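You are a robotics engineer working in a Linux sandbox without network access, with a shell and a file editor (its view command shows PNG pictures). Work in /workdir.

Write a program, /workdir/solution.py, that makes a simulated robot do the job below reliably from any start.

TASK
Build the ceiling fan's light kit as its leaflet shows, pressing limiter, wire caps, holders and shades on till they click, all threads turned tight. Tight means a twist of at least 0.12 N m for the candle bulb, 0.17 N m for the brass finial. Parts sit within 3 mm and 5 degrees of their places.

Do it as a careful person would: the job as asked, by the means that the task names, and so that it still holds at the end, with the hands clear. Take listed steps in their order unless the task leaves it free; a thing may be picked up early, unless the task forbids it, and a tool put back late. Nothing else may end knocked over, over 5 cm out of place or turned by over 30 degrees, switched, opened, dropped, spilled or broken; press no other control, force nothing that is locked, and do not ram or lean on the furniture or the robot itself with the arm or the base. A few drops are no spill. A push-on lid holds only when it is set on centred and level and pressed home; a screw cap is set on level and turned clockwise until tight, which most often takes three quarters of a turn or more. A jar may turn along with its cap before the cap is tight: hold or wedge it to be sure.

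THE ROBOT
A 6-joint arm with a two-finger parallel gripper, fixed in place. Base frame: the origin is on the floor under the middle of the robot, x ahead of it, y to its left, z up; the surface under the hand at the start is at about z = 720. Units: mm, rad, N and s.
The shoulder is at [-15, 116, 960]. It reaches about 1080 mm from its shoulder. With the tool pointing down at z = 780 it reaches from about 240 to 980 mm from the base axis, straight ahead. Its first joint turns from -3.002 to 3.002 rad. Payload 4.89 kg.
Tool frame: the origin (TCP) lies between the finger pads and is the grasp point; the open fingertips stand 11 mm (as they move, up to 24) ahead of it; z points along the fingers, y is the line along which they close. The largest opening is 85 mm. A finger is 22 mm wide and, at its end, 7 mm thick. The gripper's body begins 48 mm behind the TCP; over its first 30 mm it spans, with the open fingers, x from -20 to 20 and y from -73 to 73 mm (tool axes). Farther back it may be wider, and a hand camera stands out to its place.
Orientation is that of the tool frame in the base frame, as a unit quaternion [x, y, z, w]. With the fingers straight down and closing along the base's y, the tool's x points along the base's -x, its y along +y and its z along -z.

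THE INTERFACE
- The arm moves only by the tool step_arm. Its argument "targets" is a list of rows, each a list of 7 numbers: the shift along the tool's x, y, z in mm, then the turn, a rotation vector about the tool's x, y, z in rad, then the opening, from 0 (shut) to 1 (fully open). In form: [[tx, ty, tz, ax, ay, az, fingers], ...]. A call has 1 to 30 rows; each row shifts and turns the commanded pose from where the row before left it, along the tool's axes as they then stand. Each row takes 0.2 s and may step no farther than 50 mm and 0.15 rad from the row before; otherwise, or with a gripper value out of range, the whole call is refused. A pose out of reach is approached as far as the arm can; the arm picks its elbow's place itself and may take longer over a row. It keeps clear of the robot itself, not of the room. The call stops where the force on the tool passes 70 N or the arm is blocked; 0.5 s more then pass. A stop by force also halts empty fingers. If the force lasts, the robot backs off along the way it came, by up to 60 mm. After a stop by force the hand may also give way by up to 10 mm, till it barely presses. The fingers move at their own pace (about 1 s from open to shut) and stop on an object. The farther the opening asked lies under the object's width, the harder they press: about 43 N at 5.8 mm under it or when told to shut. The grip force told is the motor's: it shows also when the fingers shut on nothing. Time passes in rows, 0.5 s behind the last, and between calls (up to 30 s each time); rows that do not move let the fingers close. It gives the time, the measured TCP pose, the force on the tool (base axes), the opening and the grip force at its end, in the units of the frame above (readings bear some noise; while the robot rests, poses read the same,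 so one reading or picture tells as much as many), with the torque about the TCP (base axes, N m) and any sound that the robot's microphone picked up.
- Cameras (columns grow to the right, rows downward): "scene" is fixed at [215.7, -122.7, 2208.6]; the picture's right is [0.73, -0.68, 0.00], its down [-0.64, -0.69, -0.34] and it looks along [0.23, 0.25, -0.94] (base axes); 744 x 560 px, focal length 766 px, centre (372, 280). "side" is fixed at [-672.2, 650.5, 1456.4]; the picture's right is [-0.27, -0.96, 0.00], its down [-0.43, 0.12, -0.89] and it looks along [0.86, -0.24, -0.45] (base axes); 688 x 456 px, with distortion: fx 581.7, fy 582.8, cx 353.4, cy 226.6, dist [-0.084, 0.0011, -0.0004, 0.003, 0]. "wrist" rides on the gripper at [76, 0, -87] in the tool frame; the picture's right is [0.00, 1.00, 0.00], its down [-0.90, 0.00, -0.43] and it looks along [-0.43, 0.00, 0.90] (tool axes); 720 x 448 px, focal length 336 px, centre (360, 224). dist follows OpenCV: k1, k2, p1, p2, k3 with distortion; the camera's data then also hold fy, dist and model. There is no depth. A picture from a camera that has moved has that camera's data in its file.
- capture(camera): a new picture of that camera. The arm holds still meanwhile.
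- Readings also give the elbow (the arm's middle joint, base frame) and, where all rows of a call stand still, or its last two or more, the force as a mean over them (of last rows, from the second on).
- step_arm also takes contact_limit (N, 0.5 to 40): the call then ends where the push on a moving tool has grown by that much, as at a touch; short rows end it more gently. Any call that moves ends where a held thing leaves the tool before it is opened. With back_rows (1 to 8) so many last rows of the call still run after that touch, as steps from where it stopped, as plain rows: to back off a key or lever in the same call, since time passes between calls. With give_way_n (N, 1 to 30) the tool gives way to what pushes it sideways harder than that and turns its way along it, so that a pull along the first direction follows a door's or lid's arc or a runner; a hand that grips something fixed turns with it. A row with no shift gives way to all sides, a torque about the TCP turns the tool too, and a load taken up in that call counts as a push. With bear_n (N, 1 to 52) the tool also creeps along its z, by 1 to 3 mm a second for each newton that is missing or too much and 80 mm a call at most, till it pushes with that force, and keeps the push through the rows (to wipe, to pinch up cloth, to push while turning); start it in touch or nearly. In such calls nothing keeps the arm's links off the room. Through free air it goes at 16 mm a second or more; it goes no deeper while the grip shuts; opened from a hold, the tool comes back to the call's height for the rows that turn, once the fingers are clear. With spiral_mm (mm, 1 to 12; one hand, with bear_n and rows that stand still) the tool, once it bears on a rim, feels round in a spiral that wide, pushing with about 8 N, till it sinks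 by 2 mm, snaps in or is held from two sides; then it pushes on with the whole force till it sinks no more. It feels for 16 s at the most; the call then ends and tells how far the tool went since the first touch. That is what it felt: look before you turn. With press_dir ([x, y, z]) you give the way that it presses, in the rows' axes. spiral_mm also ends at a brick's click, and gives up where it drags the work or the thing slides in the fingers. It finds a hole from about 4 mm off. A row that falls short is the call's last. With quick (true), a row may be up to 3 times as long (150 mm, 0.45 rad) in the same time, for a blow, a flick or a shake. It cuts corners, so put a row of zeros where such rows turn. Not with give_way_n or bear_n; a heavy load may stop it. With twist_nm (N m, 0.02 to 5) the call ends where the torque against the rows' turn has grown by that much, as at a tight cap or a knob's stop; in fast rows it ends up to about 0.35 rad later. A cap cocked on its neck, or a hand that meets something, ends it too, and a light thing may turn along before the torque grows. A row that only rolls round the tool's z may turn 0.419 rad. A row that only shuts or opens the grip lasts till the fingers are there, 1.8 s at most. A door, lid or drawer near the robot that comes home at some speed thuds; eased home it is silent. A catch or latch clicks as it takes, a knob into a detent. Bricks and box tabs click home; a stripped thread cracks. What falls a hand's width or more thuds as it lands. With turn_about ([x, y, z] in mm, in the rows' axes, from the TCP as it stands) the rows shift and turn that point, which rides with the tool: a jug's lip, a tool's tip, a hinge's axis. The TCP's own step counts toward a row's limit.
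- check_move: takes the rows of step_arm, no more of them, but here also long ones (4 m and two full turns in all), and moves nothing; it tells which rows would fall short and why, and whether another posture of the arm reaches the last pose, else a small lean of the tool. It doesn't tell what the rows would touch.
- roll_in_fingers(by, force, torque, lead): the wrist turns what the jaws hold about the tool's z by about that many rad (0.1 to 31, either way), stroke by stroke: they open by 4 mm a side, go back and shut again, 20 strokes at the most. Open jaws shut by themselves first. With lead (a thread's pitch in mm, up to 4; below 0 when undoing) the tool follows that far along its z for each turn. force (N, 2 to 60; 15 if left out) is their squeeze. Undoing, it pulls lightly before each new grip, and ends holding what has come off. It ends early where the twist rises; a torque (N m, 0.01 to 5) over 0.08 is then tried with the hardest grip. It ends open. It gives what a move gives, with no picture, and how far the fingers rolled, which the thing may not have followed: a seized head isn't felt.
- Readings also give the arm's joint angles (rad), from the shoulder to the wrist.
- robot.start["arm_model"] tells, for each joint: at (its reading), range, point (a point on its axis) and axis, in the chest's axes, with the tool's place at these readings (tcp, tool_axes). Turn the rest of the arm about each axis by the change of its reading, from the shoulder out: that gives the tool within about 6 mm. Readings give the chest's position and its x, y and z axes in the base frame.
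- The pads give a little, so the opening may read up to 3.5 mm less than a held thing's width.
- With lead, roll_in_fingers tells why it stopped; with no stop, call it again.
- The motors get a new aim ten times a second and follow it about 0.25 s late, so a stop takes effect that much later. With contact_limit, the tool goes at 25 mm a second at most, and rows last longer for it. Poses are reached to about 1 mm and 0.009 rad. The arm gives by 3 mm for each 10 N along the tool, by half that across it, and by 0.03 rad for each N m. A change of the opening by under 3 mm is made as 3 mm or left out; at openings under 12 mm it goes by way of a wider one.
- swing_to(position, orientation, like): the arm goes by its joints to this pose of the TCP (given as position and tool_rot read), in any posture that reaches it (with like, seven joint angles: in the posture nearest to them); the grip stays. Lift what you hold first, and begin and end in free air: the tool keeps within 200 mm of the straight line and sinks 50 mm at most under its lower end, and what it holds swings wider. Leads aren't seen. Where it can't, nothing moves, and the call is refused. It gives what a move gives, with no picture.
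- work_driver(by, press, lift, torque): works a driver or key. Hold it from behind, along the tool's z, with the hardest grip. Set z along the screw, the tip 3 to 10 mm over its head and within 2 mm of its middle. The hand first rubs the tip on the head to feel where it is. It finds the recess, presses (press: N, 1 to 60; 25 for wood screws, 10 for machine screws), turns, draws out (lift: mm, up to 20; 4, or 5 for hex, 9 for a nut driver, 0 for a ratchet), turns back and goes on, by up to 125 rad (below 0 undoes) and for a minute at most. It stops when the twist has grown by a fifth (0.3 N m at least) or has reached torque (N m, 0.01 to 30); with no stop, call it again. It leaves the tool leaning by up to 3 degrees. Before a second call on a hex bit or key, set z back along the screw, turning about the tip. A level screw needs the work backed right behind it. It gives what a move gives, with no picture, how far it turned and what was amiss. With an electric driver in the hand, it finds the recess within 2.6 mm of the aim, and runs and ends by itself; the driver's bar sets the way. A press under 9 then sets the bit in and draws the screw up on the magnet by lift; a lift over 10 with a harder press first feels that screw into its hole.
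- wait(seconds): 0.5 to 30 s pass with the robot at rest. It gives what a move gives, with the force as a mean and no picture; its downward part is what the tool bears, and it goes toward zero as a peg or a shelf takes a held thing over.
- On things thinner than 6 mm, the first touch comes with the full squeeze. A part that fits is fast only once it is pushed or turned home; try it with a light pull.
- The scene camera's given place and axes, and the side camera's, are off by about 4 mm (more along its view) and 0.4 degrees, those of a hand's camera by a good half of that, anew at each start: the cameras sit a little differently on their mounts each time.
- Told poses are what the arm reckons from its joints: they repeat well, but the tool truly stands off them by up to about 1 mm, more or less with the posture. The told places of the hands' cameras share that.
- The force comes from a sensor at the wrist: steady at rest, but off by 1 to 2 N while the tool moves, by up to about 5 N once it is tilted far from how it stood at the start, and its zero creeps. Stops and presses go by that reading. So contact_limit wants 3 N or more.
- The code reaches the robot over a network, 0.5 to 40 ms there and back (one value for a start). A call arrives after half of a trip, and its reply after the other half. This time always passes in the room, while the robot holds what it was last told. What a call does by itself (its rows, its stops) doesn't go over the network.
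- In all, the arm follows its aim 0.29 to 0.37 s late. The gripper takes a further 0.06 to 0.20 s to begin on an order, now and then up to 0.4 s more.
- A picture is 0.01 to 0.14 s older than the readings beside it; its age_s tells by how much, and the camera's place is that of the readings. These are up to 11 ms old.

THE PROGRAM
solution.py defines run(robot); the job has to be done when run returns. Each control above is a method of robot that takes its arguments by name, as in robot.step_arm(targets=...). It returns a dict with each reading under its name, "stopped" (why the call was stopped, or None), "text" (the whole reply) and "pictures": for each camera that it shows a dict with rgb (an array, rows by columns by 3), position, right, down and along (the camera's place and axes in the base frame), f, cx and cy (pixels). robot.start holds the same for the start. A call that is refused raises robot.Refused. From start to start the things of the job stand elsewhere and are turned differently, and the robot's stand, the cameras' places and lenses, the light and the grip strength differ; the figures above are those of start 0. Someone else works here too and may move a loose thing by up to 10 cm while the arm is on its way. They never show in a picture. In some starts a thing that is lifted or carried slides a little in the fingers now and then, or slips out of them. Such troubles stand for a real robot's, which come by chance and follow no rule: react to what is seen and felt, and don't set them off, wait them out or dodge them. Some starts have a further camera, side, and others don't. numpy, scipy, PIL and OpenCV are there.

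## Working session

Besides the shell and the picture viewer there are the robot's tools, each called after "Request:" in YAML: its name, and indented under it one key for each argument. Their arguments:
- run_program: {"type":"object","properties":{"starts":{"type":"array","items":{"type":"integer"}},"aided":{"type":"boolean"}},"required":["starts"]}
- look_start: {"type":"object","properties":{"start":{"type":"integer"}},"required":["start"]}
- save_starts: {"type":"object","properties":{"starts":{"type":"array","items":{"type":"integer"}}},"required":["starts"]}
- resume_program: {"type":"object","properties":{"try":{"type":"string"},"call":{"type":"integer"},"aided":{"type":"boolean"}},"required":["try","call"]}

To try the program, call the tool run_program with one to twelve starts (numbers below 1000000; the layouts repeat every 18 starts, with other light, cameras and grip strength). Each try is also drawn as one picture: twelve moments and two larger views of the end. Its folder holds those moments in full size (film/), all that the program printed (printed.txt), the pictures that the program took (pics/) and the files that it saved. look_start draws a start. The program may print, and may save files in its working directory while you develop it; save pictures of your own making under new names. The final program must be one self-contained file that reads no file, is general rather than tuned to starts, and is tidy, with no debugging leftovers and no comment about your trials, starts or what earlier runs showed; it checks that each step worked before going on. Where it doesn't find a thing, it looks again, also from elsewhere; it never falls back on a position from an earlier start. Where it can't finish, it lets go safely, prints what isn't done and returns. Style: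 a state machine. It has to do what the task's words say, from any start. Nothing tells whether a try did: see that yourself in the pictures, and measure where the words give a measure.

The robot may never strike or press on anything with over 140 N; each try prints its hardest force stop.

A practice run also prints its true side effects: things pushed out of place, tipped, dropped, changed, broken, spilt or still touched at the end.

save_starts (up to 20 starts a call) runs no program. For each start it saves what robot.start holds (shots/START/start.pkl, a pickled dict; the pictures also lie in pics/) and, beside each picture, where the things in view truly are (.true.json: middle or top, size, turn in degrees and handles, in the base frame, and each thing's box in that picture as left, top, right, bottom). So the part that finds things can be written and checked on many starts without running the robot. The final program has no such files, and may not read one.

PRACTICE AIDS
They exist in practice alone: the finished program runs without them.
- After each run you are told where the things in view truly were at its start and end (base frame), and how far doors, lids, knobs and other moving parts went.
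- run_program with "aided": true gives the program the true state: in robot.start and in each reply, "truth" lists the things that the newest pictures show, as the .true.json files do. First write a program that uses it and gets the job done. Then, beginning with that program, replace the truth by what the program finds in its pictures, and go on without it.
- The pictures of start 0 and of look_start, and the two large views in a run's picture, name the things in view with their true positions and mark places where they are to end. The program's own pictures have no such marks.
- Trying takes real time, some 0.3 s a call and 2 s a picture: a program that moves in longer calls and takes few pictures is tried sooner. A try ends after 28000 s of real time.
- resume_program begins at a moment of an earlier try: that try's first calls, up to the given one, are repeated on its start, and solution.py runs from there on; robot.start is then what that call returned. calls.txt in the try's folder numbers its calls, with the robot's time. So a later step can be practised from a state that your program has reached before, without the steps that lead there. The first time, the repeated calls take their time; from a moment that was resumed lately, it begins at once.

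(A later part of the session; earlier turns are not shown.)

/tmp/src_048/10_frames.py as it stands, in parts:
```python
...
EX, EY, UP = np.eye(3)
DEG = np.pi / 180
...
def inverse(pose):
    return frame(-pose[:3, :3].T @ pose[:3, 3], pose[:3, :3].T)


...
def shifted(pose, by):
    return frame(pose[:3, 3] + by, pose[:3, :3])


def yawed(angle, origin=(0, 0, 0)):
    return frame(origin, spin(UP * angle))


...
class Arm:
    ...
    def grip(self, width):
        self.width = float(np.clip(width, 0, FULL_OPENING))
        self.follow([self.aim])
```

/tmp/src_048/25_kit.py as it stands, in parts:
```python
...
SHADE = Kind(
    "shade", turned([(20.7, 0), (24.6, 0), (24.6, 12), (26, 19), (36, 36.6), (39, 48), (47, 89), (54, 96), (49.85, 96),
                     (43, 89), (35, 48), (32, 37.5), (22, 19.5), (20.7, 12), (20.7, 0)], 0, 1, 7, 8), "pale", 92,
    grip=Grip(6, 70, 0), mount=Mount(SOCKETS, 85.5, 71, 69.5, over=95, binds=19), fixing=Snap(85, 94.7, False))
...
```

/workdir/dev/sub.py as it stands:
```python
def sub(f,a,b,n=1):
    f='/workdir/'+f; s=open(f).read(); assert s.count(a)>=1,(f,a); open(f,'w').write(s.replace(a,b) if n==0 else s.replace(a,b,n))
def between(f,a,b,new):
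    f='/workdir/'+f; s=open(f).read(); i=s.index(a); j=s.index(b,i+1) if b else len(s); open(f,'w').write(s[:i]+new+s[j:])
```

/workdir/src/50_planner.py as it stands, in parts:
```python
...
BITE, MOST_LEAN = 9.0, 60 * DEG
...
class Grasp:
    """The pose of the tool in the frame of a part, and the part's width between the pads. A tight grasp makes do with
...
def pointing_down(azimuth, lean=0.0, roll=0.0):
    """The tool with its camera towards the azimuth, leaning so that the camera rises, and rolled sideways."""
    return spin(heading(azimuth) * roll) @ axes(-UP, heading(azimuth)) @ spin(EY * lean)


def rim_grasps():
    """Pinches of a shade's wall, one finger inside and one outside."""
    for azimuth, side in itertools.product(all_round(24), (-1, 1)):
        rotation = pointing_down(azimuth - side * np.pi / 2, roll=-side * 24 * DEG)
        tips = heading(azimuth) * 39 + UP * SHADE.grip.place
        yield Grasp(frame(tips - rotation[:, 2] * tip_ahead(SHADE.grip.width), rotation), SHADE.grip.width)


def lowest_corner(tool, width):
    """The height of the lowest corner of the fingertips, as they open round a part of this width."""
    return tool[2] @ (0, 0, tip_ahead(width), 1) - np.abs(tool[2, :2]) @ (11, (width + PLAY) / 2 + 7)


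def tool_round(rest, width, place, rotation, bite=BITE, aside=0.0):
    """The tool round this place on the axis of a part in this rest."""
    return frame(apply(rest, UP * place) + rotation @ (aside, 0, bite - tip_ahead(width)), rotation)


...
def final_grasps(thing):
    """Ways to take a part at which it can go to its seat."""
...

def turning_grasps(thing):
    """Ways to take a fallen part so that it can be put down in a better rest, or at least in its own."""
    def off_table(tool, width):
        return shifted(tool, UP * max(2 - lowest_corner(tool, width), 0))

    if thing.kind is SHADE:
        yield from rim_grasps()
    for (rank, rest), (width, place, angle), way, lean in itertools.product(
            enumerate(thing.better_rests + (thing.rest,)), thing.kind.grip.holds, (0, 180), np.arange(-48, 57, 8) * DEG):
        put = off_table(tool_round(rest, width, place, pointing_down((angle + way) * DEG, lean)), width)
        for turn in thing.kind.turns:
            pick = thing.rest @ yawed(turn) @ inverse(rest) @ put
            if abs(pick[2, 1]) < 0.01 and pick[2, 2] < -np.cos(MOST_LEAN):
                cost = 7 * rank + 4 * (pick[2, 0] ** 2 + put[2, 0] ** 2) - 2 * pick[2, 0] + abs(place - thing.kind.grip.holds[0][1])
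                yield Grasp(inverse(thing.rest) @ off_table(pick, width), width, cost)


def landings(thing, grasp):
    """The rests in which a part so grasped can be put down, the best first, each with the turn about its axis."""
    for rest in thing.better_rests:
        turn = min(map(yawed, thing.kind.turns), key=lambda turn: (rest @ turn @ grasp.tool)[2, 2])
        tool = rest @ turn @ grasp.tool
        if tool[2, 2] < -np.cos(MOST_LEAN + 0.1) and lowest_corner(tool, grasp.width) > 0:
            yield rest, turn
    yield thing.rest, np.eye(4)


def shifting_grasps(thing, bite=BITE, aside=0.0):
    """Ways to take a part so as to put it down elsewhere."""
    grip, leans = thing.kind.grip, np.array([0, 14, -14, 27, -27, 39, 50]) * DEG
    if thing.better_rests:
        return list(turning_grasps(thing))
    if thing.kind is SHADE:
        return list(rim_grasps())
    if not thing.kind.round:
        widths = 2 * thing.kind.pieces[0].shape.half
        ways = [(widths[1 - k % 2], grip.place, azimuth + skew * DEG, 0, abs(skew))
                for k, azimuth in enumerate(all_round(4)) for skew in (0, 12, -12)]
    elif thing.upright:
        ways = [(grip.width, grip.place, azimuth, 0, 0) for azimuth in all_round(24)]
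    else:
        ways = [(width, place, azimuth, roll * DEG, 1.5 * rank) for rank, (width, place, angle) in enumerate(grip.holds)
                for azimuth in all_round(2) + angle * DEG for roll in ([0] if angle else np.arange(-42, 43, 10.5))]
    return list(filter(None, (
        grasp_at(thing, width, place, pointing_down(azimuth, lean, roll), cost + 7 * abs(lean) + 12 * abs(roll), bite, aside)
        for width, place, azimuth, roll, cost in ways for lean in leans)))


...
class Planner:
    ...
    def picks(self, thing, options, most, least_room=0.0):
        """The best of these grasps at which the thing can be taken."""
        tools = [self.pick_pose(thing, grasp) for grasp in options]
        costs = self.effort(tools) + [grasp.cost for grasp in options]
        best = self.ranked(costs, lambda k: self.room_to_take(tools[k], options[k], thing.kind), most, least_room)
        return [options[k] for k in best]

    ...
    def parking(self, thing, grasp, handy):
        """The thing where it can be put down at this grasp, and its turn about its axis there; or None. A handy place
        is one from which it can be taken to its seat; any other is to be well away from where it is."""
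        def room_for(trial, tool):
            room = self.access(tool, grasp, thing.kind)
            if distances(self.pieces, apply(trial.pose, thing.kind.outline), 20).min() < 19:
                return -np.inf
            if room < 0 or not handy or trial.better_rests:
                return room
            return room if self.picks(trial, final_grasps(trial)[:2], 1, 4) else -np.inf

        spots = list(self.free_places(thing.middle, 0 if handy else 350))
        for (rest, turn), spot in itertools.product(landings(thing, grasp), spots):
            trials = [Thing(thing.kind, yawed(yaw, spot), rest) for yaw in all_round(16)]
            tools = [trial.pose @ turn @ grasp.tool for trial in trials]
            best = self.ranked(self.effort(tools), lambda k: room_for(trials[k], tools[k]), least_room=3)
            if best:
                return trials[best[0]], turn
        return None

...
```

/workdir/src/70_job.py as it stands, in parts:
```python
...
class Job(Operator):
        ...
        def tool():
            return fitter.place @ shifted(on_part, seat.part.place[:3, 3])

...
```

```bash
cd /workdir && cat src/10_frames.py; cat dev/debug.py
```

```text
"""Builds the light kit of a ceiling fan in the order of its leaflet.

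All things are found and measured with the wrist camera, by fitting shape models to the edges in its
pictures. Lengths are in mm, angles in rad, and poses are 4 x 4 matrices in the base frame.
"""
import functools
import itertools
from dataclasses import dataclass, field, replace

import cv2
import numpy as np
from scipy import ndimage
from scipy.spatial.transform import Rotation


class Setback(Exception):
    """A step did not work; the state machine decides how to go on."""


# ---------------------------------------------------------------------------------------------- frames

EX, EY, UP = np.eye(3)
DEG = np.pi / 180


def norm(v):
    return np.linalg.norm(v, axis=-1)


def unit(v):
    v = np.asarray(v, float)
    return v / np.maximum(norm(v), 1e-9)[..., None]


def heading(angle):
    return np.array([np.cos(angle), np.sin(angle), 0.0])


def bearing(v):
    return np.arctan2(v[1], v[0])


def spin(vector):
    return Rotation.from_rotvec(vector).as_matrix()


def axes(z, x):
    """The rotation with this z axis whose x axis lies nearest to x."""
    z = unit(z)
    x = unit(x - z * (x @ z))
    return np.column_stack([x, np.cross(z, x), z])


def frame(origin=(0, 0, 0), rotation=np.eye(3)):
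    pose = np.eye(4)
    pose[:3, :3], pose[:3, 3] = rotation, origin
    return pose


def inverse(pose):
    return frame(-pose[:3, :3].T @ pose[:3, 3], pose[:3, :3].T)


def apply(pose, points):
    return points @ pose[:3, :3].T + pose[:3, 3]


def shifted(pose, by):
    return frame(pose[:3, 3] + by, pose[:3, :3])


def yawed(angle, origin=(0, 0, 0)):
    return frame(origin, spin(UP * angle))


def nudged(pose, change):
    """The pose after a shift and a turn about its own origin, both along the outer axes."""
    return frame(pose[:3, 3] + change[:3], spin(change[3:]) @ pose[:3, :3])


def difference(pose, other):
    """The change that nudges the one pose into the other."""
    turn = Rotation.from_matrix(other[:3, :3] @ pose[:3, :3].T).as_rotvec()
    return np.concatenate([other[:3, 3] - pose[:3, 3], turn])


def between(pose, other, step, turn_step=0.14):
    """Evenly spaced poses after the one, up to the other."""
    change = difference(pose, other)
    count = int(max(norm(change[:3]) / step, norm(change[3:]) / turn_step)) + 1
    return [nudged(pose, change * k / count) for k in range(1, count + 1)]


def all_round(count):
    return np.arange(count) * 2 * np.pi / count


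def angle_between(a, b):
    return np.arccos(np.clip(unit(a) @ unit(b), -1, 1))


# ------------------------------------------------------------------------------------------ kinematics

SHOULDER = np.array([60.0, 0.0, 960.0])
UPPER_ARM, FOREARM, SIDE_STEP, WRIST, HAND = 425.0, 392.0, 134.0, 100.0, 242.1
NEAREST = 280.0
JOINT_LOW = np.array([-2.9, -0.25, 0.16, 0.6, 0.35, -2.98])
JOINT_HIGH = np.array([2.9, 1.9, 2.8, 4.25, 2.35, 2.98])


def arm_plane(swing):
    """The outward and the sideward direction of the arm at this angle of its first joint."""
    zero = np.zeros_like(swing)
    return np.stack([np.cos(swing), np.sin(swing), zero], -1), np.stack([-np.sin(swing), np.cos(swing), zero], -1)


def pitched(out, angle):
    return np.sin(angle)[..., None] * out + np.cos(angle)[..., None] * UP


def tool_at(joints):
    swing, lift, elbow, pitch, yaw, roll = joints
    out, side = arm_plane(swing)
    link = lift + elbow - pitch + np.pi / 2
    z = pitched(out, link + np.pi / 2) * np.sin(yaw) + side * np.cos(yaw)
    back = -pitched(out, link)
    end = SHOULDER + UPPER_ARM * pitched(out, lift) + FOREARM * pitched(out, lift + elbow) + SIDE_STEP * side
    return frame(end - WRIST * back + HAND * z, axes(z, back * np.cos(roll) + np.cross(z, back) * np.sin(roll)))


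def solve_arm(tools):
    """Joint angles for a stack of tool poses, whether they can be taken, and balls (centre, radius) round the links."""
    tools = np.asarray(tools)
    x, z = tools[:, :3, 0], tools[:, :3, 2]
    centre = tools[:, :3, 3] - HAND * z - SHOULDER
    radius = norm(centre[:, :2])
    swing = np.arctan2(centre[:, 1], centre[:, 0]) - np.arcsin(SIDE_STEP / np.maximum(radius, SIDE_STEP))
    out, side = arm_plane(swing)
    link = np.arctan2((z * out).sum(1), z[:, 2]) % (2 * np.pi) - np.pi / 2
    along = pitched(out, link)
    end = centre - WRIST * along
    far, high = (end * out).sum(1), end[:, 2]
    cosine = (far ** 2 + high ** 2 - UPPER_ARM ** 2 - FOREARM ** 2) / (2 * UPPER_ARM * FOREARM)
    elbow = np.arccos(np.clip(cosine, -1, 1))
    lift = np.arctan2(far, high) - np.arctan2(FOREARM * np.sin(elbow), UPPER_ARM + FOREARM * np.cos(elbow))
    roll = np.arctan2((x * np.cross(z, -along)).sum(1), -(x * along).sum(1))
    yaw = np.arccos(np.clip((z * side).sum(1), -1, 1))
    joints = np.stack([swing, lift, elbow, lift + elbow + np.pi / 2 - link, yaw, roll], -1)
    possible = (radius > NEAREST) & ((joints > JOINT_LOW) & (joints < JOINT_HIGH)).all(1)
    knee, first = UPPER_ARM * pitched(out, lift), end - SIDE_STEP * side
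    balls = [knee + (first - knee) * share for share in (0.0, 0.2, 0.4, 0.55, 0.7, 0.85)]
    balls += [knee + 138 * side] + [first + side * k for k in (-20, 25, 75)]
    balls += [end + along * k for k in (-25, 10, 50)] + [centre + z * k for k in (-25, 10, 50, 85)]
    radii = np.array([65, 52, 48, 46, 46, 46, 65] + [48] * 9 + [44], float)
    return joints, possible, np.stack(balls, 1) + SHOULDER, radii


def outward(pose):
    return unit((pose[:3, 3] - SHOULDER) * (1, 1, 0))


FULL_OPENING = 85.0


def tip_ahead(opening):
    """How far the fingertips stand ahead of the TCP; they swing forward as they close."""
    return np.sqrt(57.3 ** 2 - (opening / 2 - 5.7) ** 2) - 32.9


# ------------------------------------------------------------------------------------------ arm driver

def tool_pose(reading):
    return frame(reading["position"], Rotation.from_quat(reading["tool_rot"]).as_matrix())


class Arm:
    """Moves the tool through absolute poses and keeps track of the pose that the robot aims at."""

    def __init__(self, robot):
        self.robot = robot
        self.reading = robot.start
        self.pose = self.aim = tool_pose(robot.start)
        self.width = min(robot.start["opening"], FULL_OPENING)
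        self.clicks = 0

    @property
    def opening(self):
        return self.reading["opening"]

    def take(self, reading, yielded):
        self.reading, self.pose = reading, tool_pose(reading)
        heard = reading["text"].partition("heard")[2].partition("\n")[0]
        self.clicks += heard.count("snap") + heard.count("click") - heard.count("pop")
        error = difference(self.aim, self.pose)
        error[:3] *= 1.0 if yielded or norm(error[:3]) > 1.6 else 0.25
        error[3:] *= 1.0 if norm(error[3:]) > 0.016 else 0.1
        self.aim = nudged(self.aim, error)

    def follow(self, poses, rest=0, **options):
        """Goes through the poses, one to a row. Returns why it was stopped, or None."""
        poses = list(poses)
        poses += [poses[-1] if poses else self.aim] * rest
        for first in range(0, len(poses), 30):
            stretch = [self.aim] + poses[first:first + 30]
            steps = np.array([difference(np.eye(4), inverse(a) @ b) for a, b in zip(stretch, stretch[1:])])
            rows = [step + [self.width / FULL_OPENING] for step in steps.tolist()]
            if norm(steps[:, :3]).sum() > 25 and self.robot.check_move(targets=rows).get("would fall short"):
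                raise Setback("the arm cannot follow the path")
            self.aim = stretch[-1]
            reading = self.robot.step_arm(targets=rows, **options)
            self.take(reading, bool(reading["stopped"]) or "bear_n" in options)
            if reading["stopped"]:
                return reading["stopped"]
        return None

    def go(self, pose, step=40.0, **options):
        return self.follow(between(self.aim, pose, step), **options)

    def grip(self, width):
        self.width = float(np.clip(width, 0, FULL_OPENING))
        self.follow([self.aim])


# ======== dev only
import pickle,time as _time,os
np.set_printoptions(precision=1,suppress=True,linewidth=200)
LOG=open('log.txt','w'); _T0=_time.time(); CUR={'n':0,'job':None,'calls':0}
def log(*a):
    j=CUR['job']; print(f"[{j.arm.reading.get('time',0):.0f}s c{CUR['calls']} p{CUR['n']}]" if j else '',*a,file=LOG,flush=True)
def d6(c): return np.array2string(np.r_[c[:3],c[3:]/DEG])
def snapshot(j):
    th=lambda t:dict(kind=t.kind.name,place=t.place,rest=t.rest,parts=[th(p) for p in t.parts],seen=t.seen_from,lost=t.lost,lead=t.lead,floor=t.floor)
    w=j.world
    return dict(table=(w.table.pose,w.table.half),things=[th(t) for t in w.things],held=w.held and th(w.held),grasp=j.grasp and (j.grasp.tool,j.grasp.width),cal=dict(vars(j.calibration),told_mounts=[j.calibration.told_mount]),
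                seats=[(s.kind.name,s.place,s.part is not None,s.done,s.fixed) for s in j.seats],upset=[k.name for k in w.upset],aim=j.arm.aim,width=j.arm.width,taken=getattr(j,'taken',None) and j.taken.tool)
def restore(j,d):
    KN={k.name:k for k in SEARCH_ORDER}
    def th(t):
        k=KN[t['kind']]; r=next((r for r in list(k.rests+k.falls)+[IN_RACK] if np.allclose(r,t['rest'])),t['rest'])
        return Thing(k,t['place'],r,[th(p) for p in t['parts']],t.get('floor',0),t['seen'],t.get('lead',0),t['lost'])
    w=j.world; w.table.pose,w.table.half=d['table']; w.things=[th(t) for t in d['things']]; vars(j.calibration).update(d['cal']); w.held=d['held'] and th(d['held']); w.upset={KN[n] for n in d.get('upset',[])}; j.grasp=j.taken=d['grasp'] and Grasp(*d['grasp'])
    j.seats=[Seat(KN[n],p,fixed=x[0] if x else f,done=f) for n,p,h,f,*x in d['seats']]
    for s,(n,p,h,f,*x) in zip(j.seats,d['seats']):
        if h: s.part=next(q for q in w.fitter.parts if q.kind is s.kind and norm(q.place[:2,3]-p[:2])<1)
class Spy:
    def __init__(s,r): s.r=r; s.start=r.start; s.Refused=r.Refused
    def __getattr__(s,name):
        def call(**k):
            r=getattr(s.r,name)(**k); CUR['calls']+=1
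            if name=='check_move':
                if r.get('would fall short'): log('   SHORT',r['would fall short'][-200:])
                return r
            if name!='capture': CUR['move']=CUR['calls']; CUR.setdefault('tw',[]).append(r['wrist_torque'][2])
            if name!='capture' and (r.get('stopped') or 'heard' in r['text'] or 'out of reach' in r['text'] or 'leant' in r['text'] or name=='roll_in_fingers' or 'bear_n' in k):
                extra=[l for l in r['text'].split('\n') if not l.startswith(('time','position','tool_rot','force','wrist_torque','opening','grip_force','joint angles','elbow','chest','joints allow','truth','mean force'))]
                log('  ',name,{a:b for a,b in k.items() if a not in('targets','press_dir')},r['position'],'F',r['force'],'o',r['opening'],' | '.join(extra).replace("the commanded pose now lies on the row's line, as far along as the tool got",'')[:260])
            if name=='capture': CUR['pic']=r['pictures']['wrist']; CUR['truth']=r.get('truth')
            return r
        return call
def wrap(cls,name,after=None,before=None):
    f=getattr(cls,name)
    def g(self,*a,**k):
        b=before(self,*a,**k) if before else None
        r=f(self,*a,**k)
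        if after: after(self,r,b,*a,**k)
        return r
    g.__name__=name; setattr(cls,name,g)
LIMIT,MAXSET=9999,99
class DevStop(BaseException): pass
def _state(name):
    def before(j):
        log(name.upper(),j.seat.kind.name,f'real {_time.time()-_T0:.0f}s')
        if _time.time()-_T0>LIMIT or j.seat.setbacks>MAXSET: log('DEV STOP'); raise DevStop
        if name=='choose': pickle.dump(snapshot(j),open(f"state_{CUR['move']}.pkl",'wb'))
    wrap(Job,name,before=before)
for _n in 'survey search choose fetch carry park insert snap level screw check recover give_up inspect'.split(): _state(_n)
wrap(Job,'choose',after=lambda j,r,b:r.__name__=='fetch' and log('   plan',j.part.kind.name,j.part.middle,j.goal,'tilt',round(angle_between(j.part.rest[:3,2],UP)/DEG),'w',round(j.grasp.width),'lean',round(angle_between((j.part.pose@j.grasp.tool)[:3,2],-UP)/DEG)))
def _pic(j,view,b):
    os.makedirs('d',exist_ok=True); CUR['n']+=1; p=dict(CUR['pic']); p['rgb']=cv2.imencode('.png',p['rgb'])[1]
    pickle.dump(dict(pic=p,tool=j.arm.pose,opening=j.arm.opening,truth=CUR['truth'],state=snapshot(j),before=b),open(f"d/{CUR['n']:03d}.pkl",'wb'))
wrap(Operator,'picture',after=_pic,before=lambda j:j.grasp and j.grasp.tool)
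_fit=fit_pose; FITS=[]
def fit_pose(*a,**k):
    f=_fit(*a,**k); FITS.append(f); return f
TN={'finial':'brass finial','fitter':'fan light fitter','cover':'hub cover','holder':'shade holder','bulb':'candle bulb','shade':'glass shade','wire cap':'wire cap'}
def vs_truth(kind,pose,R=np.eye(3)):
    m=apply(pose,kind.middle); c=[t for t in CUR.get('truth') or [] if t['name']==TN.get(kind.name)]
    if not c: return ''
    t=min(c,key=lambda t:norm(t['centre']-m)); return f"truth-est {(t['centre']-m)@R} tilt {t['tilt']}/{angle_between(pose[:3,2],UP)/DEG:.0f}"
def _mg(j,r,old,view):
    t=view.tool; a,b=inverse(old),inverse(j.grasp.tool)
    log('   in hand: origin moved (tool axes)',d6(difference(a,b)),'still %.2f slid %.2f'%(FITS[0].score,max(f.score for f in FITS[1:])),FITS[0].count,'SLID' if j.taken is j.grasp else '',vs_truth(j.world.held.kind,t@b,t[:3,:3]))
wrap(Operator,'measure_grasp',before=lambda j,v:(FITS.clear(),j.grasp.tool)[1],after=_mg)
def _rv(w,r,old,view,wanted=None):
    if wanted in old: log('   saw',wanted.kind.name,'LOST' if wanted.lost else d6(difference(old[wanted][0],wanted.place)),getattr(wanted,'_s',''),vs_truth(wanted.kind,wanted.pose))
    for t in w.things:
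        if t not in old: log('   NEW',t.kind.name,t.middle)
        elif t is not wanted and (t.lost!=old[t][2] or norm(t.middle-old[t][1])>6): log('   other',t.kind.name,'LOST' if t.lost else 'moved',old[t][1],t.middle,getattr(t,'_s',''))
wrap(World,'review',before=lambda w,v,wanted=None:{t:(t.place,t.middle,t.lost) for t in w.things},after=_rv)
def _ms(w,r,b,guesses,*a,**k):
    f=max(FITS,key=lambda f:f.score); guesses[0]._s=f'score {f.score:.2f} n{f.count}'
wrap(World,'measure',before=lambda *a,**k:FITS.clear(),after=_ms)
wrap(Operator,'feel',after=lambda j,r,b,*a,**k:log('   feel short',round(r,1),'F',j.arm.reading['force']))
wrap(Operator,'ease_off',before=lambda j:j.arm.reading['force'][2]>8 and CUR.get('lv') and log('   pushed',j.arm.pose[:3,3],j.arm.reading['force']))
wrap(Job,'level',before=lambda j:CUR.update(lv=1),after=lambda j,r,b:CUR.update(lv=0))
_ti=Operator.tighten
def _tighten(j,thread):
    CUR['tw']=[]; r=_ti(j,thread); log('   twists',CUR['tw'],r); return r
Operator.tighten=_tighten
_leave=Operator.leave
def _lv(j,step):
    if j.world.held and j.world.held is not CUR.get('ref') and BIAS:
        CUR['ref']=j.world.held; g=j.grasp; j.arm.follow([],rest=1); v=j.picture(); j.grasp=g; v.hand=v.hand[:11]; t=v.tool; k=j.world.held.kind
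        f=_fit([v],placed(k.pieces,inverse(g.tool)),t,(3,1,3,.02,.06,.05),placed(finger_model(j.arm.opening-2.5),t),along=t[:3,:3]); m=apply(inverse(g.tool),k.middle)
        log('   BIAS at grip: middle',apply(inverse(t)@f.pose,m)-m,'turn',difference(np.eye(4),inverse(t)@f.pose)[3:]/DEG,'expected middle',m,'opening',j.arm.opening,round(f.score,2))
    if not j.world.held: CUR['ref']=None
    _leave(j,step)
Operator.leave=_lv; BIAS=False
_rt=Operator.run_through
def _run_through(j,poses,rest=1):
    try: _rt(j,poses,rest)
    except Setback:
        log('   residual',d6(difference(j.arm.pose,poses[-1])),'goal',poses[-1][:3,3],np.round(solve_arm([poses[-1]])[0][0],2).tolist(),j.arm.reading['text'].replace('\n',' | ')[:900]); raise
Operator.run_through=_run_through
_fp=Job.find_part
wrap(Operator,'look_at_fitter',after=lambda j,r,b:CUR.update(nf=len(FITS)))
def _find(j):
    s=j.seat
    try: return _fp(j)
    finally:
        n=max(len(FITS)-CUR.get('nf',0),1); f=max(FITS[-n:],key=lambda f:f.score); p=inverse(j.world.fitter.place)@f.pose
        log('   part off home',p[:3,3]-s.place-UP*s.kind.mount.home,'tilt',round(angle_between(p[:3,2],UP)/DEG,1),n,round(float(f.score),2),f.count,vs_truth(s.kind,f.pose))
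Job.find_part=_find
_print=print
def print(*a,**k):
    _print(*a,**k)
    if 'file' not in k: log('!!',*a)
RESUME=None
def run(robot):
    start=robot.start
    if RESUME and start['time']>1:
        d=pickle.loads(RESUME); j=Job.__new__(Job); j.robot=Spy(robot); j.arm=Arm(j.robot); j.calibration=Calibration(); j.world=World(Table.__new__(Table)); j.grasp=j.dropped=None
        j.seat=Seat(FITTER,np.zeros(3)); j.part=j.goal=j.seat_pose=None; j.clicks=j.jams=0; restore(j,d); j.arm.aim=d['aim']; j.survey=j.choose; CUR['calls']=CUR['move']=RESUME_CALL
    else: j=Job(Spy(robot))
    CUR['job']=j
    try: j.run()
    except DevStop: _print('dev stop')
    log('END real',round(_time.time()-_T0))
```

```bash
cd /workdir && cat > /tmp/e.py <<'E'
exec(open('dev/sub.py').read())
f='src/50_planner.py'
between(f,'def turning_grasps(thing):','def landings(','''def turning_grasps(thing, rests):
    """Ways to take a fallen part so that it can be put down in one of these rests, of which the first is the best."""
    def off_table(tool, width):
        return shifted(tool, UP * max(2 - lowest_corner(tool, width), 0))

    holds, leans = thing.kind.grip.holds, np.arange(-48, 57, 8) * DEG
    if thing.kind is SHADE:
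        yield from rim_grasps()
    for (rank, rest), (width, place, angle), way, lean in itertools.product(enumerate(rests), holds, (0, 180), leans):
        put = off_table(tool_round(rest, width, place, pointing_down((angle + way) * DEG, lean)), width)
        for turn in thing.kind.turns:
            pick = thing.rest @ yawed(turn) @ inverse(rest) @ put
            if abs(pick[2, 1]) < 0.01 and pick[2, 2] < -np.cos(MOST_LEAN):
                cost = 14 * rank + 4 * (pick[2, 0] ** 2 + put[2, 0] ** 2 - pick[2, 0]) + abs(place - holds[0][1])
                yield Grasp(inverse(thing.rest) @ off_table(pick, width), width, cost)


''')
sub(f,'return list(turning_grasps(thing))','return list(turning_grasps(thing, thing.better_rests + (thing.rest,)))')
sub(f,'''            if room < 0 or not handy or trial.better_rests:
                return room
            return room if self.picks(trial, final_grasps(trial)[:2], 1, 4) else -np.inf
''','''            if room < 0 or not handy:
                return room
            onward = turning_grasps(trial, trial.better_rests) if trial.better_rests else final_grasps(trial)[:2]
            return room if self.picks(trial, [way for way in onward if way.tool[2, 0] < 2], 1, 4) else -np.inf
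''')
sub(f,'[way for way in onward if way.tool[2, 0] < 2]','list(onward)')
E
python3 /tmp/e.py; cat dev/sub.py; cat dev/dlib.py | head -20; (timeout 550 python3 dev/t55.py 0 14 > /tmp/a.txt 2>&1 & timeout 550 python3 dev/t55.py 14 27 > /tmp/b.txt 2>&1; wait; cat /tmp/a.txt /tmp/b.txt)
```

```text
def sub(f,a,b,n=1):
    f='/workdir/'+f; s=open(f).read(); assert s.count(a)>=1,(f,a); open(f,'w').write(s.replace(a,b) if n==0 else s.replace(a,b,n))
def between(f,a,b,new):
    f='/workdir/'+f; s=open(f).read(); i=s.index(a); j=s.index(b,i+1) if b else len(s); open(f,'w').write(s[:i]+new+s[j:])
import pickle,glob,sys,time,os
for f in sorted(glob.glob('/workdir/src/[1-9]*.py')): exec(compile(open(f).read(),f,'exec'))
def load(s,run='023'):
    d=pickle.load(open(f'/workdir/runs/{run}_start{s}/survey.pkl','rb')); cal=Calibration()
    for p in d['pics']: cal.told_mounts.append(inverse(p['tool'])@camera_pose(p))
    V=[View(p,cal,p['opening']) for p in d['pics']]
    for v,p in zip(V,d['pics']): v.tag=p['tag']
    T={(t['name'],tuple(t['centre'])):t for p in d['pics'] for t in p['truth']}
    return d,V,list(T.values())
def overlay(view,items,scale=2,screens=(),crop=None):
    im=cv2.resize(view.rgb[...,::-1],None,fx=scale,fy=scale,interpolation=cv2.INTER_CUBIC)
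    for pieces,pose in items:
        t=Trace(view,pieces,pose,screens)
        if not len(t): continue
        px,n=t.drawn(pose); o,w=t.match(pose,2.0); g=w*np.exp(-(o/0.9)**2)
        for q,a in zip(px,g): cv2.circle(im,tuple(np.round((q+0.5)*scale*4-2).astype(int)),4,(0,255,0) if a>0.4 else (0,0,255),-1,cv2.LINE_AA,2)
    if crop is not None: im=im[crop[1]*scale:crop[3]*scale,crop[0]*scale:crop[2]*scale]
    return im
def tile(ims,cols,name='/workdir/v/m.png'):
    h=max(i.shape[0] for i in ims); w=max(i.shape[1] for i in ims); out=np.zeros((h*((len(ims)+cols-1)//cols),w*cols,3),np.uint8)
0 limiter 0 s [h iter 90>0 w24 lean 42>-48] seat
1 limiter 0 s [h iter 90>0 w18 lean 58>-32] seat
2 wire cap 2 s [h  cap 180>96 w14 lean 36>-48] seat
3 finial 1 s [h nial 114>90 w24 lean 16>-8] seat
4 finial 1 s [h nial 180>90 w24 lean 50>-40] seat
5 holder 1 s [h lder 91>0 w58 lean 51>-40] seat
6 holder 6 s [h lder 180>91 w58 lean 41>-48] [h lder 91>91 w58 lean 43>43] [h lder 91>0 w58 lean 59>-32] seat
7 shade 0 s [h hade 73>0 w49 lean 57>-16] seat
8 shade 1 s [h hade 180>73 w49 lean 59>-48] [h hade 73>0 w6 lean -53>-24] seat
9 limiter 1 s [h iter 90>90 w24 lean -16>-16] [h iter 90>0 w24 lean 42>-48] seat
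10 limiter 1 s [h iter 90>90 w18 lean 16>16] [h iter 90>0 w18 lean 42>-48] seat
11 wire cap 2 s [h  cap 180>96 w14 lean 44>-40] seat
12 finial 1 s [h nial 114>114 w34 lean 8>8] [h nial 114>90 w24 lean 24>0] seat
13 finial 1 s [h nial 180>90 w24 lean 58>-32] seat
14 holder 23 s [h lder 91>91 w58 lean 43>43] [h lder 91>91 w58 lean 43>43] [h lder 91>91 w58 lean 43>43] [h lder 91>91 w58 lean 43>43] [h lder 91>91 w58 lean 43>43] LOOP
15 holder 6 s [h lder 180>91 w58 lean 41>-48] [h lder 91>91 w58 lean 43>43] [h lder 91>0 w58 lean 59>-32] seat
16 shade 1 s [h hade 73>0 w49 lean 25>-48] seat
17 shade 1 s [h hade 180>73 w49 lean 59>-48] [h hade 73>0 w49 lean 25>-48] seat
18 limiter 2 s [h iter 90>90 w18 lean 24>24] [h iter 90>0 w24 lean 50>-40] seat
19 limiter 1 s [h iter 90>90 w18 lean 50>-40] [h iter 90>0 w24 lean -34>56] seat
20 wire cap 2 s [h  cap 180>96 w14 lean 36>-48] seat
21 finial 1 s [h nial 114>90 w24 lean 16>-8] seat
22 finial 1 s [h nial 180>90 w24 lean 42>-48] seat
23 holder 1 s [h lder 91>0 w58 lean 51>-40] seat
24 holder 17 s [h lder 180>91 w58 lean 49>-40] [h lder 91>91 w58 lean 43>43] [h lder 91>91 w58 lean 43>43] [h lder 91>91 w58 lean 43>43] [h lder 91>91 w58 lean 43>43] LOOP
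25 shade 0 s [h hade 73>0 w6 lean 50>24] seat
26 shade 1 s [h hade 180>73 w49 lean 59>-48] [h hade 73>0 w49 lean 25>-48] seat
```

```bash
cd /workdir && cat > /tmp/e.py <<'E'
exec(open('dev/sub.py').read())
f='src/50_planner.py'
sub(f,'''        for (rest, turn), spot in itertools.product(landings(thing, grasp), spots):
''','''        for (rest, turn), spot in itertools.product(list(landings(thing, grasp))[:1 if handy else None], spots):
''')
E
python3 /tmp/e.py; (timeout 550 python3 dev/t55.py 5 6 > /tmp/a.txt 2>&1;timeout 550 python3 dev/t55.py 14 16 >> /tmp/a.txt 2>&1; timeout 500 python3 dev/t55.py 23 45 >> /tmp/a.txt 2>&1 & timeout 550 python3 dev/t55.py 45 72 > /tmp/b.txt 2>&1; wait; cat /tmp/a.txt /tmp/b.txt)
```

```text
5 holder 1 s [h lder 91>0 w58 lean 51>-40] seat
14 holder 5 s [h lder 91>0 w58 lean -35>56] seat
15 holder 6 s [h lder 180>91 w58 lean 41>-48] [h lder 91>0 w58 lean -35>56] seat
23 holder 1 s [h lder 91>0 w58 lean 51>-40] seat
24 holder 5 s [h lder 180>91 w58 lean 49>-40] [h lder 91>0 w58 lean -35>56] seat
25 shade 0 s [h hade 73>0 w6 lean 50>24] seat
26 shade 1 s [h hade 180>73 w49 lean 59>-48] [h hade 73>0 w49 lean 25>-48] seat
27 limiter 0 s [h iter 90>0 w24 lean 50>-40] seat
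28 limiter 1 s [h iter 90>0 w18 lean 42>-48] seat
29 wire cap 1 s [h  cap 180>96 w14 lean 60>-24] seat
30 finial 1 s [h nial 114>90 w24 lean 48>24] seat
31 finial 3 s [h nial 180>90 w24 lean 42>-48] seat
32 holder 1 s [h lder 91>0 w58 lean 51>-40] seat
33 holder 5 s [h lder 180>91 w58 lean 49>-40] [h lder 91>0 w58 lean -35>56] seat
34 shade 1 s [h hade 73>0 w6 lean 63>-24] seat
35 shade 1 s [h hade 180>73 w49 lean 59>-48] [h hade 73>0 w6 lean 49>-24] seat
36 limiter 1 s [h iter 90>90 w18 lean 16>16] [h iter 90>0 w24 lean -34>56] seat
37 limiter 0 s [h iter 90>0 w18 lean 50>-40] seat
38 wire cap 1 s [h  cap 180>96 w14 lean 44>-40] seat
39 finial 3 s [a hade 0>0 w6 lean 24>24] [h nial 114>114 w34 lean -24>-24] [h nial 114>90 w24 lean 24>0] seat
40 finial 1 s [h nial 180>90 w24 lean 58>-32] seat
41 holder 1 s [h lder 91>91 w58 lean 0>0] [h lder 91>0 w58 lean 51>-40] seat
42 holder 6 s [h lder 180>91 w58 lean 57>-32] [h lder 91>0 w58 lean -35>56] seat
43 shade 0 s [h hade 73>0 w49 lean 41>-32] seat
44 shade 1 s [h hade 180>73 w49 lean 59>-48] [h hade 73>0 w49 lean 49>-24] seat
45 limiter 3 s [h iter 90>90 w18 lean 24>24] [h iter 90>0 w24 lean 42>-48] seat
46 limiter 0 s [h iter 90>0 w18 lean 50>-40] seat
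47 wire cap 1 s [h  cap 180>96 w14 lean 52>-32] seat
48 finial 0 s [h nial 114>90 w24 lean 24>0] seat
49 finial 1 s [h nial 180>90 w24 lean 58>-32] seat
50 holder 1 s [h lder 91>0 w58 lean -35>56] seat
51 holder 5 s [h lder 180>91 w58 lean 57>-32] [h lder 91>0 w58 lean -35>56] seat
52 shade 0 s [h hade 73>0 w49 lean 33>-40] seat
53 shade 1 s [h hade 180>73 w49 lean 59>-48] [h hade 73>0 w49 lean 25>-48] seat
54 limiter 1 s [h iter 90>90 w18 lean -24>-24] [h iter 90>0 w24 lean -34>56] seat
55 limiter 1 s [h iter 90>90 w18 lean 42>-48] [h iter 90>0 w24 lean 42>-48] seat
56 wire cap 1 s [h  cap 180>96 w14 lean 36>-48] seat
57 finial 1 s [h nial 114>90 w24 lean 8>-16] seat
58 finial 1 s [h nial 180>90 w24 lean 58>-32] seat
59 holder 1 s [h lder 91>91 w58 lean 0>0] [h lder 91>0 w58 lean -35>56] seat
60 holder 1 s [h lder 180>91 w58 lean 49>-40] [h lder 91>0 w58 lean -35>56] seat
61 shade 1 s [h hade 73>0 w49 lean 25>-48] seat
62 shade 1 s [h hade 180>73 w49 lean 59>-48] [h hade 73>0 w49 lean 57>-16] seat
63 limiter 1 s [h iter 90>90 w18 lean 16>16] [h iter 90>0 w24 lean -34>56] seat
64 limiter 0 s [h iter 90>0 w18 lean 42>-48] seat
65 wire cap 1 s [h  cap 180>96 w14 lean 52>-32] seat
66 finial 1 s [h nial 114>90 w24 lean 16>40] seat
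67 finial 1 s [h nial 180>90 w24 lean 58>-32] seat
68 holder 1 s [h lder 91>0 w58 lean 51>-40] seat
69 holder 5 s [h lder 180>91 w58 lean 57>-32] [h lder 91>0 w58 lean -35>56] seat
70 shade 0 s [h hade 73>0 w6 lean -53>-24] seat
71 shade 1 s [h hade 180>73 w49 lean 59>-48] [h hade 73>0 w49 lean 57>-16] seat
```

```bash
cd /workdir && cat dev/lg.sh; grep -n "slipped" -B8 -A14 runs/049_start41/log.txt | cut -c1-200 | head -60; ls runs/049_start41/state_* | tail -30 | tr '\n' ' '; echo; grep -n "slipped" -B6 -A14 runs/049_start46/log.txt | cut -c1-200 | head -40; ls runs/049_start46/state_* | tr '\n' ' '
```

```text
#!/bin/bash
# compact log: lg.sh run [from] [to]
cat /workdir/runs/$1*/log.txt | sed -n "${2:-1},${3:-9999}p" | grep -vE "CHOOSE|contact_limit" | sed -E 's/ real [0-9]+s//; s/origin moved \(tool axes\) //; s/scores \[ *([0-9]+)[ 0-9]*\]/s\1/; s/ +/ /g; s/\[ /[/g; s/ \]/]/g; s/step_arm //; s/truth-est/te/; s/-0\.([] ])/0\1/g; s/^\[[0-9]+s (c[0-9]+ p[0-9]+)\]/\1/; s/expected middle/exp/' | cut -c1-${W:-170}
344-[1437s c654 p104]    part off home [-0.2  0.3 -0.5] tilt 0.7 4 0.76 99 
345-[1437s c654 p104] CHOOSE bulb real 1508s
346-[1437s c654 p104]    plan shade [300.6 320.5 768.1] seat w 6 lean 24
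347-[1437s c654 p104] FETCH shade real 1508s
348-[1440s c657 p105]    saw shade [ 0.4  1.  -0.2  0.1 -0.1 -0. ] score 0.80 n284 
349-[1447s c661 p106]    saw shade [-0.1 -0.1 -0.1 -0.2 -0.   1.5] score 0.79 n388 
350-[1451s c664 p106]    feel short -0.5 F [2.0, 0.6, -1.6]
351-[1452s c667 p106]    step_arm {} [338.2, 291.3, 943.7] F [2.0, 0.1, -2.2] o 0.0 stopped in row 8: the held thing left the tool; the commanded pose is now the measured one
352:[1456s c668 p106] !! shade: the part slipped out of the fingers
353-[1456s c668 p106] RECOVER shade real 1521s
354-[1456s c668 p106] CHOOSE shade real 1521s
355-[1456s c668 p106] SEARCH shade real 1521s
356-[1586s c749 p129] CHOOSE shade real 1616s
357-[1586s c749 p129]    plan shade [363.9 535.5 767.6] seat w 6 lean 24
358-[1586s c749 p129] FETCH shade real 1616s
359-[1594s c752 p130]    saw shade [ 0.1  0.4 -0.2  0.2  0.1 -6.1] score 0.76 n417 
360-[1598s c755 p131]    saw shade [ 0.1  0.1  0.  -0.  -0.  -0.8] score 0.79 n389 
361-[1602s c758 p131]    feel short 0.6 F [1.1, 0.9, -1.3]
362-[1606s c761 p131] CARRY shade real 1629s
363-[1611s c764 p131]    in hand: origin moved (tool axes) [-0.4 -0.6  0.4  0.1  0.   0.4] still 0.70 slid 0.70 363  
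364-[1611s c764 p132]    saw fitter [-0.9 -1.5 -0.2 -0.3  0.4  0.1] score 0.67 n272 
365-[1614s c766 p132] INSERT shade real 1640s
366-[1614s c767 p132]    in hand: origin moved (tool axes) [ 0.  -0.1 -0.1  0.  -0.  -0. ] still 0.70 slid 0.70 363  
runs/049_start41/state_295.pkl runs/049_start41/state_326.pkl runs/049_start41/state_327.pkl runs/049_start41/state_357.pkl runs/049_start41/state_358.pkl runs/049_start41/state_390.pkl runs/049_start41/state_391.pkl runs/049_start41/state_421.pkl runs/049_start41/state_422.pkl runs/049_start41/state_45.pkl runs/049_start41/state_450.pkl runs/049_start41/state_474.pkl runs/049_start41/state_508.pkl runs/049_start41/state_529.pkl runs/049_start41/state_559.pkl runs/049_start41/state_580.pkl runs/049_start41/state_604.pkl runs/049_start41/state_632.pkl runs/049_start41/state_653.pkl runs/049_start41/state_668.pkl runs/049_start41/state_748.pkl runs/049_start41/state_76.pkl runs/049_start41/state_77.pkl runs/049_start41/state_776.pkl runs/049_start41/state_792.pkl runs/049_start41/state_822.pkl runs/049_start41/state_836.pkl runs/049_start41/state_866.pkl runs/049_start41/state_879.pkl runs/049_start41/state_933.pkl 
130-[390s c263 p50]    plan finial [449.1  64.9 732.6] seat w 24 lean 52
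131-[390s c263 p50] FETCH finial real 326s
132-[395s c266 p51]    saw finial [-0.7 -0.2  0.5 -0.1 -0.   1. ] score 0.59 n78 
133-[403s c270 p52]    saw finial [ 0.1 -0.3  0.4 -0.1  0.  -0.5] score 0.66 n133 
134-[408s c273 p52]    feel short 1.3 F [0.1, 0.0, 1.1]
135-[409s c276 p52]    step_arm {} [446.8, 55.0, 889.6] F [0.4, 0.3, 0.8] o 0.0 stopped in row 9: the held thing left the tool; the commanded pose is now the measured one
136:[413s c277 p52] !! finial: the part slipped out of the fingers
137-[413s c277 p52] RECOVER finial real 342s
138-[414s c279 p52] CHOOSE finial real 343s
139-[414s c279 p52] SEARCH finial real 343s
140-[424s c284 p53]    other finial moved [447.4  58.3 733. ] [451.  115.7 738.3] score 0.66 n133
141-[424s c284 p53] CHOOSE finial real 349s
142-[424s c284 p53]    plan finial [451.  115.7 738.3] handy w 24 lean 27
143-[424s c284 p53] FETCH finial real 349s
144-[429s c287 p54]    saw finial LOST score 0.29 n84 
145-[429s c287 p54] CHOOSE finial real 353s
146-[429s c287 p54] SEARCH finial real 353s
147-[435s c290 p55]    other finial moved [451.  115.7 738.3] [450.6 117.3 738.3] score 0.29 n84
148-[435s c290 p55] CHOOSE finial real 357s
149-[435s c290 p55]    plan finial [450.6 117.3 738.3] handy w 24 lean 27
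150-[435s c290 p55] FETCH finial real 358s
runs/049_start46/state_103.pkl runs/049_start46/state_104.pkl runs/049_start46/state_127.pkl runs/049_start46/state_129.pkl runs/049_start46/state_154.pkl runs/049_start46/state_169.pkl runs/049_start46/state_193.pkl runs/049_start46/state_221.pkl runs/049_start46/state_235.pkl runs/049_start46/state_261.pkl runs/049_start46/state_262.pkl runs/049_start46/state_279.pkl runs/049_start46/state_283.pkl runs/049_start46/state_286.pkl runs/049_start46/state_289.pkl runs/049_start46/state_292.pkl runs/049_start46/state_295.pkl runs/049_start46/state_319.pkl runs/049_start46/state_321.pkl runs/049_start46/state_330.pkl runs/049_start46/state_332.pkl runs/049_start46/state_335.pkl runs/049_start46/state_338.pkl runs/049_start46/state_348.pkl runs/049_start46/state_350.pkl runs/049_start46/state_354.pkl runs/049_start46/state_358.pkl runs/049_start46/state_361.pkl runs/049_start46/state_364.pkl runs/049_start46/state_367.pkl runs/049_start46/state_370.pkl runs/049_start46/state_49.pkl runs/049_start46/state_71.pkl 
```

```bash
cd /workdir && grep -n '!!' runs/049_start47/log.txt; grep -n "holder: the fitter is not" -B22 -A25 runs/049_start47/log.txt | cut -c1-190;  grep -n "did not close" -B12 -A14 runs/049_start47/log.txt | cut -c1-190
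```

```text
40:[220s c145 p35] !! wire cap: the part slipped out of the fingers
334:[1134s c641 p122] !! holder: the fitter is not where it was
586:[2184s c1085 p190] !! shade: the fingers did not close on the shade
675:[2390s c1226 p214] !! The light kit is built.
312-[1089s c612 p116]    saw fitter [-1.2  0.1  0.  -0.1  0.5  0. ] score 0.39 n1084 
313-[1089s c612 p116]    part off home [ 0.  -0.1  3.7] tilt 10.8 102 0.53 233 
314-[1089s c612 p116] CHOOSE holder real 1060s
315-[1089s c612 p116] LEVEL holder real 1060s
316-[1093s c615 p117]    saw fitter [-0.2  0.9  0.1  0.4  0.3 -0. ] score 0.36 n650 
317-[1093s c615 p117]    part off home [0.2 0.6 1.4] tilt 10.9 102 0.47 213 
318-[1100s c619 p118]    saw fitter [0. 0. 0. 0. 0. 0.] score 0.36 n650 
319-[1102s c621 p118]    step_arm {'contact_limit': 4} [418.6, 203.2, 842.3] F [0.7, 0.2, 1.6] o 0.0 stopped in row 10: the force on the tool changed by as much as was asked; 
320-[1104s c621 p118]    feel short 9.4 F [0.7, 0.2, 1.6]
321-[1106s c622 p118]    pushed [418.5 203.3 841.9] [-3.4, -0.6, 17.0]
322-[1111s c627 p119]    saw fitter [-0.3  0.4  0.4  0.1  0.  -0.6] score 0.35 n642 
323-[1111s c627 p119]    part off home [0.6 0.5 2.2] tilt 17.2 102 0.46 208 
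324-[1111s c627 p119] CHOOSE holder real 1118s
325-[1111s c627 p119] LEVEL holder real 1118s
326-[1115s c629 p120]    saw fitter [-0.1  0.1  0.1 -0.   0.1  0. ] score 0.36 n634 
327-[1115s c629 p120]    part off home [0.5 0.6 2. ] tilt 16.9 102 0.47 207 
328-[1122s c633 p121]    saw fitter [0. 0. 0. 0. 0. 0.] score 0.36 n634 
329-[1124s c635 p121]    step_arm {'contact_limit': 4} [419.4, 197.5, 842.5] F [-0.1, -0.5, 2.7] o 0.0 stopped in row 9: the force on the tool changed by as much as was asked; 
330-[1126s c635 p121]    feel short 10.2 F [-0.1, -0.5, 2.7]
331-[1129s c636 p121]    pushed [418.9 196.7 833.9] [-5.1, -3.2, 18.2]
332-[1134s c641 p122]    saw fitter LOST score 0.33 n631 
333-[1134s c641 p122]    part off home [  2.2  37.6 -65.2] tilt 0.5 1 0.27 73 
334:[1134s c641 p122] !! holder: the fitter is not where it was
335-[1134s c641 p122] RECOVER holder real 1143s
336-[1137s c643 p122] CHOOSE holder real 1145s
337-[1137s c643 p122] SEARCH holder real 1145s
338-[1139s c646 p123]    other fitter moved [556.3 206.4 791.9] [556.4 206.2 791.5] score 0.33 n631
339-[1139s c646 p123] CHOOSE holder real 1150s
340-[1139s c646 p123] LEVEL holder real 1150s
341-[1143s c649 p124]    saw fitter [-1.1  0.2  0.1  0.2  0.6 -0.3] score 0.39 n752 
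342-[1143s c649 p124]    part off home [-0.4  0.6  4.9] tilt 14.6 102 0.49 213 
343-[1150s c653 p125]    saw fitter [0. 0. 0. 0. 0. 0.] score 0.39 n752 
344-[1156s c658 p126]    saw fitter [ 0.6  0.3 -0.   0.1 -0.2 -0. ] score 0.41 n743 
345-[1156s c658 p126]    part off home [-0.5  0.6  5.2] tilt 14.6 102 0.49 213 
346-[1156s c658 p126] CHOOSE holder real 1165s
347-[1156s c658 p126] LEVEL holder real 1165s
348-[1164s c661 p127]    saw fitter [-0.8 -0.9  0.7 -0.3  0.2  0.1] score 0.42 n1076 
349-[1164s c661 p127]    part off home [ 0.5 -0.2  3.8] tilt 13.6 102 0.46 208 
350-[1171s c665 p128]    saw fitter [ 0.4 -0.3 -0.2 -0.3  0.   0.1] score 0.43 n677 
351-[1173s c667 p128]    step_arm {'contact_limit': 4} [440.7, 236.6, 842.7] F [0.7, -0.4, 2.0] o 0.0 stopped in row 10: the force on the tool changed by as much as was asked; 
352-[1176s c667 p128]    feel short 8.5 F [0.7, -0.4, 2.0]
353-[1178s c668 p128]    pushed [440.9 236.6 841.9] [-5.0, -1.5, 24.7]
354-[1183s c673 p129]    saw fitter [-0.7  0.1  0.6  0.1  0.1 -0.1] score 0.42 n1085 
355-[1183s c673 p129]    part off home [ 0.4 -0.2  3.6] tilt 14.0 102 0.48 216 
356-[1183s c673 p129] CHOOSE holder real 1194s
357-[1183s c673 p129] LEVEL holder real 1194s
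358-[1187s c675 p130]    saw fitter [-0.1  0.3 -0.1  0.1 -0.1 -0. ] score 0.43 n1086 
359-[1187s c675 p130]    part off home [0.3 0.2 4.1] tilt 15.2 102 0.47 204 
574-[2156s c1066 p187]    step_arm {'bear_n': 24} [669.0, 206.8, 890.8] F [-2.0, -0.7, 21.1] o 87.0 
575-[2158s c1067 p187]    step_arm {'bear_n': 32} [668.9, 206.4, 890.2] F [-4.2, -2.3, 32.9] o 87.0 heard: snap
576-[2161s c1070 p187]    step_arm {} [667.3, 206.8, 916.1] F [0.0, -0.1, 0.0] o 85.1 stopped in row 3: the held thing left the tool; the commanded pose is now the measured one
577-[2163s c1071 p187] CHECK shade real 2418s
578-[2164s c1073 p188]    saw fitter [-0.6  0.5 -0.2  0.2  0.3  0.1] score 0.48 n1059 
579-[2164s c1073 p188]    part off home [0.4 0.1 1.3] tilt 0.3 6 0.68 348 
580-[2164s c1073 p188] CHOOSE shade real 2420s
581-[2164s c1073 p188]    plan shade [504.9 493.  769.6] seat w 6 lean 24
582-[2164s c1073 p188] FETCH shade real 2420s
583-[2170s c1076 p189]    saw shade [ 0.8  0.7 -0.3  0.1  0.1 -0. ] score 0.66 n289 
584-[2176s c1080 p190]    saw shade [-0.3 -0.2 -0.6 -0.2  0.  -1.6] score 0.62 n370 
585-[2181s c1083 p190]    feel short 0.2 F [0.4, -0.3, -0.6]
586:[2184s c1085 p190] !! shade: the fingers did not close on the shade
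587-[2184s c1085 p190] RECOVER shade real 2433s
588-[2186s c1087 p190] CHOOSE shade real 2434s
589-[2186s c1087 p190]    plan shade [505.5 493.6 768.7] seat w 6 lean 24
590-[2186s c1087 p190] FETCH shade real 2434s
591-[2189s c1089 p191]    saw shade [0.2 0.4 0.7 0.2 0.  0. ] score 0.67 n290 
592-[2196s c1093 p192]    saw shade [-0.3 -0.4 -0.8 -0.1 -0.  -1.7] score 0.63 n371 
593-[2200s c1096 p192]    feel short -0.0 F [0.1, -0.2, -0.2]
594-[2205s c1099 p192] CARRY shade real 2448s
595-[2207s c1102 p192]    in hand: origin moved (tool axes) [ 0.5  0.3  1.1  0.  -0.3  0.3] still 0.56 slid 0.58 364  
596-[2207s c1102 p193]    saw fitter [ 0.8 -0.7  0.9 -0.3 -0.3  0.1] score 0.48 n696 
597-[2212s c1104 p193] INSERT shade real 2457s
598-[2212s c1105 p193]    in hand: origin moved (tool axes) [-0.2 -0.6  0.7  0.2  0.   0.2] still 0.56 slid 0.56 348  
599-[2212s c1105 p194]    saw fitter [-0.1  0.2  0.   0.1  0.  -0.1] score 0.45 n687 
600-[2221s c1110 p194]    step_arm {'contact_limit': 4} [605.4, 305.8, 884.8] F [0.5, -0.3, 0.2] o 3.5 stopped in row 14: the force on the tool changed by as much as was asked; 
```

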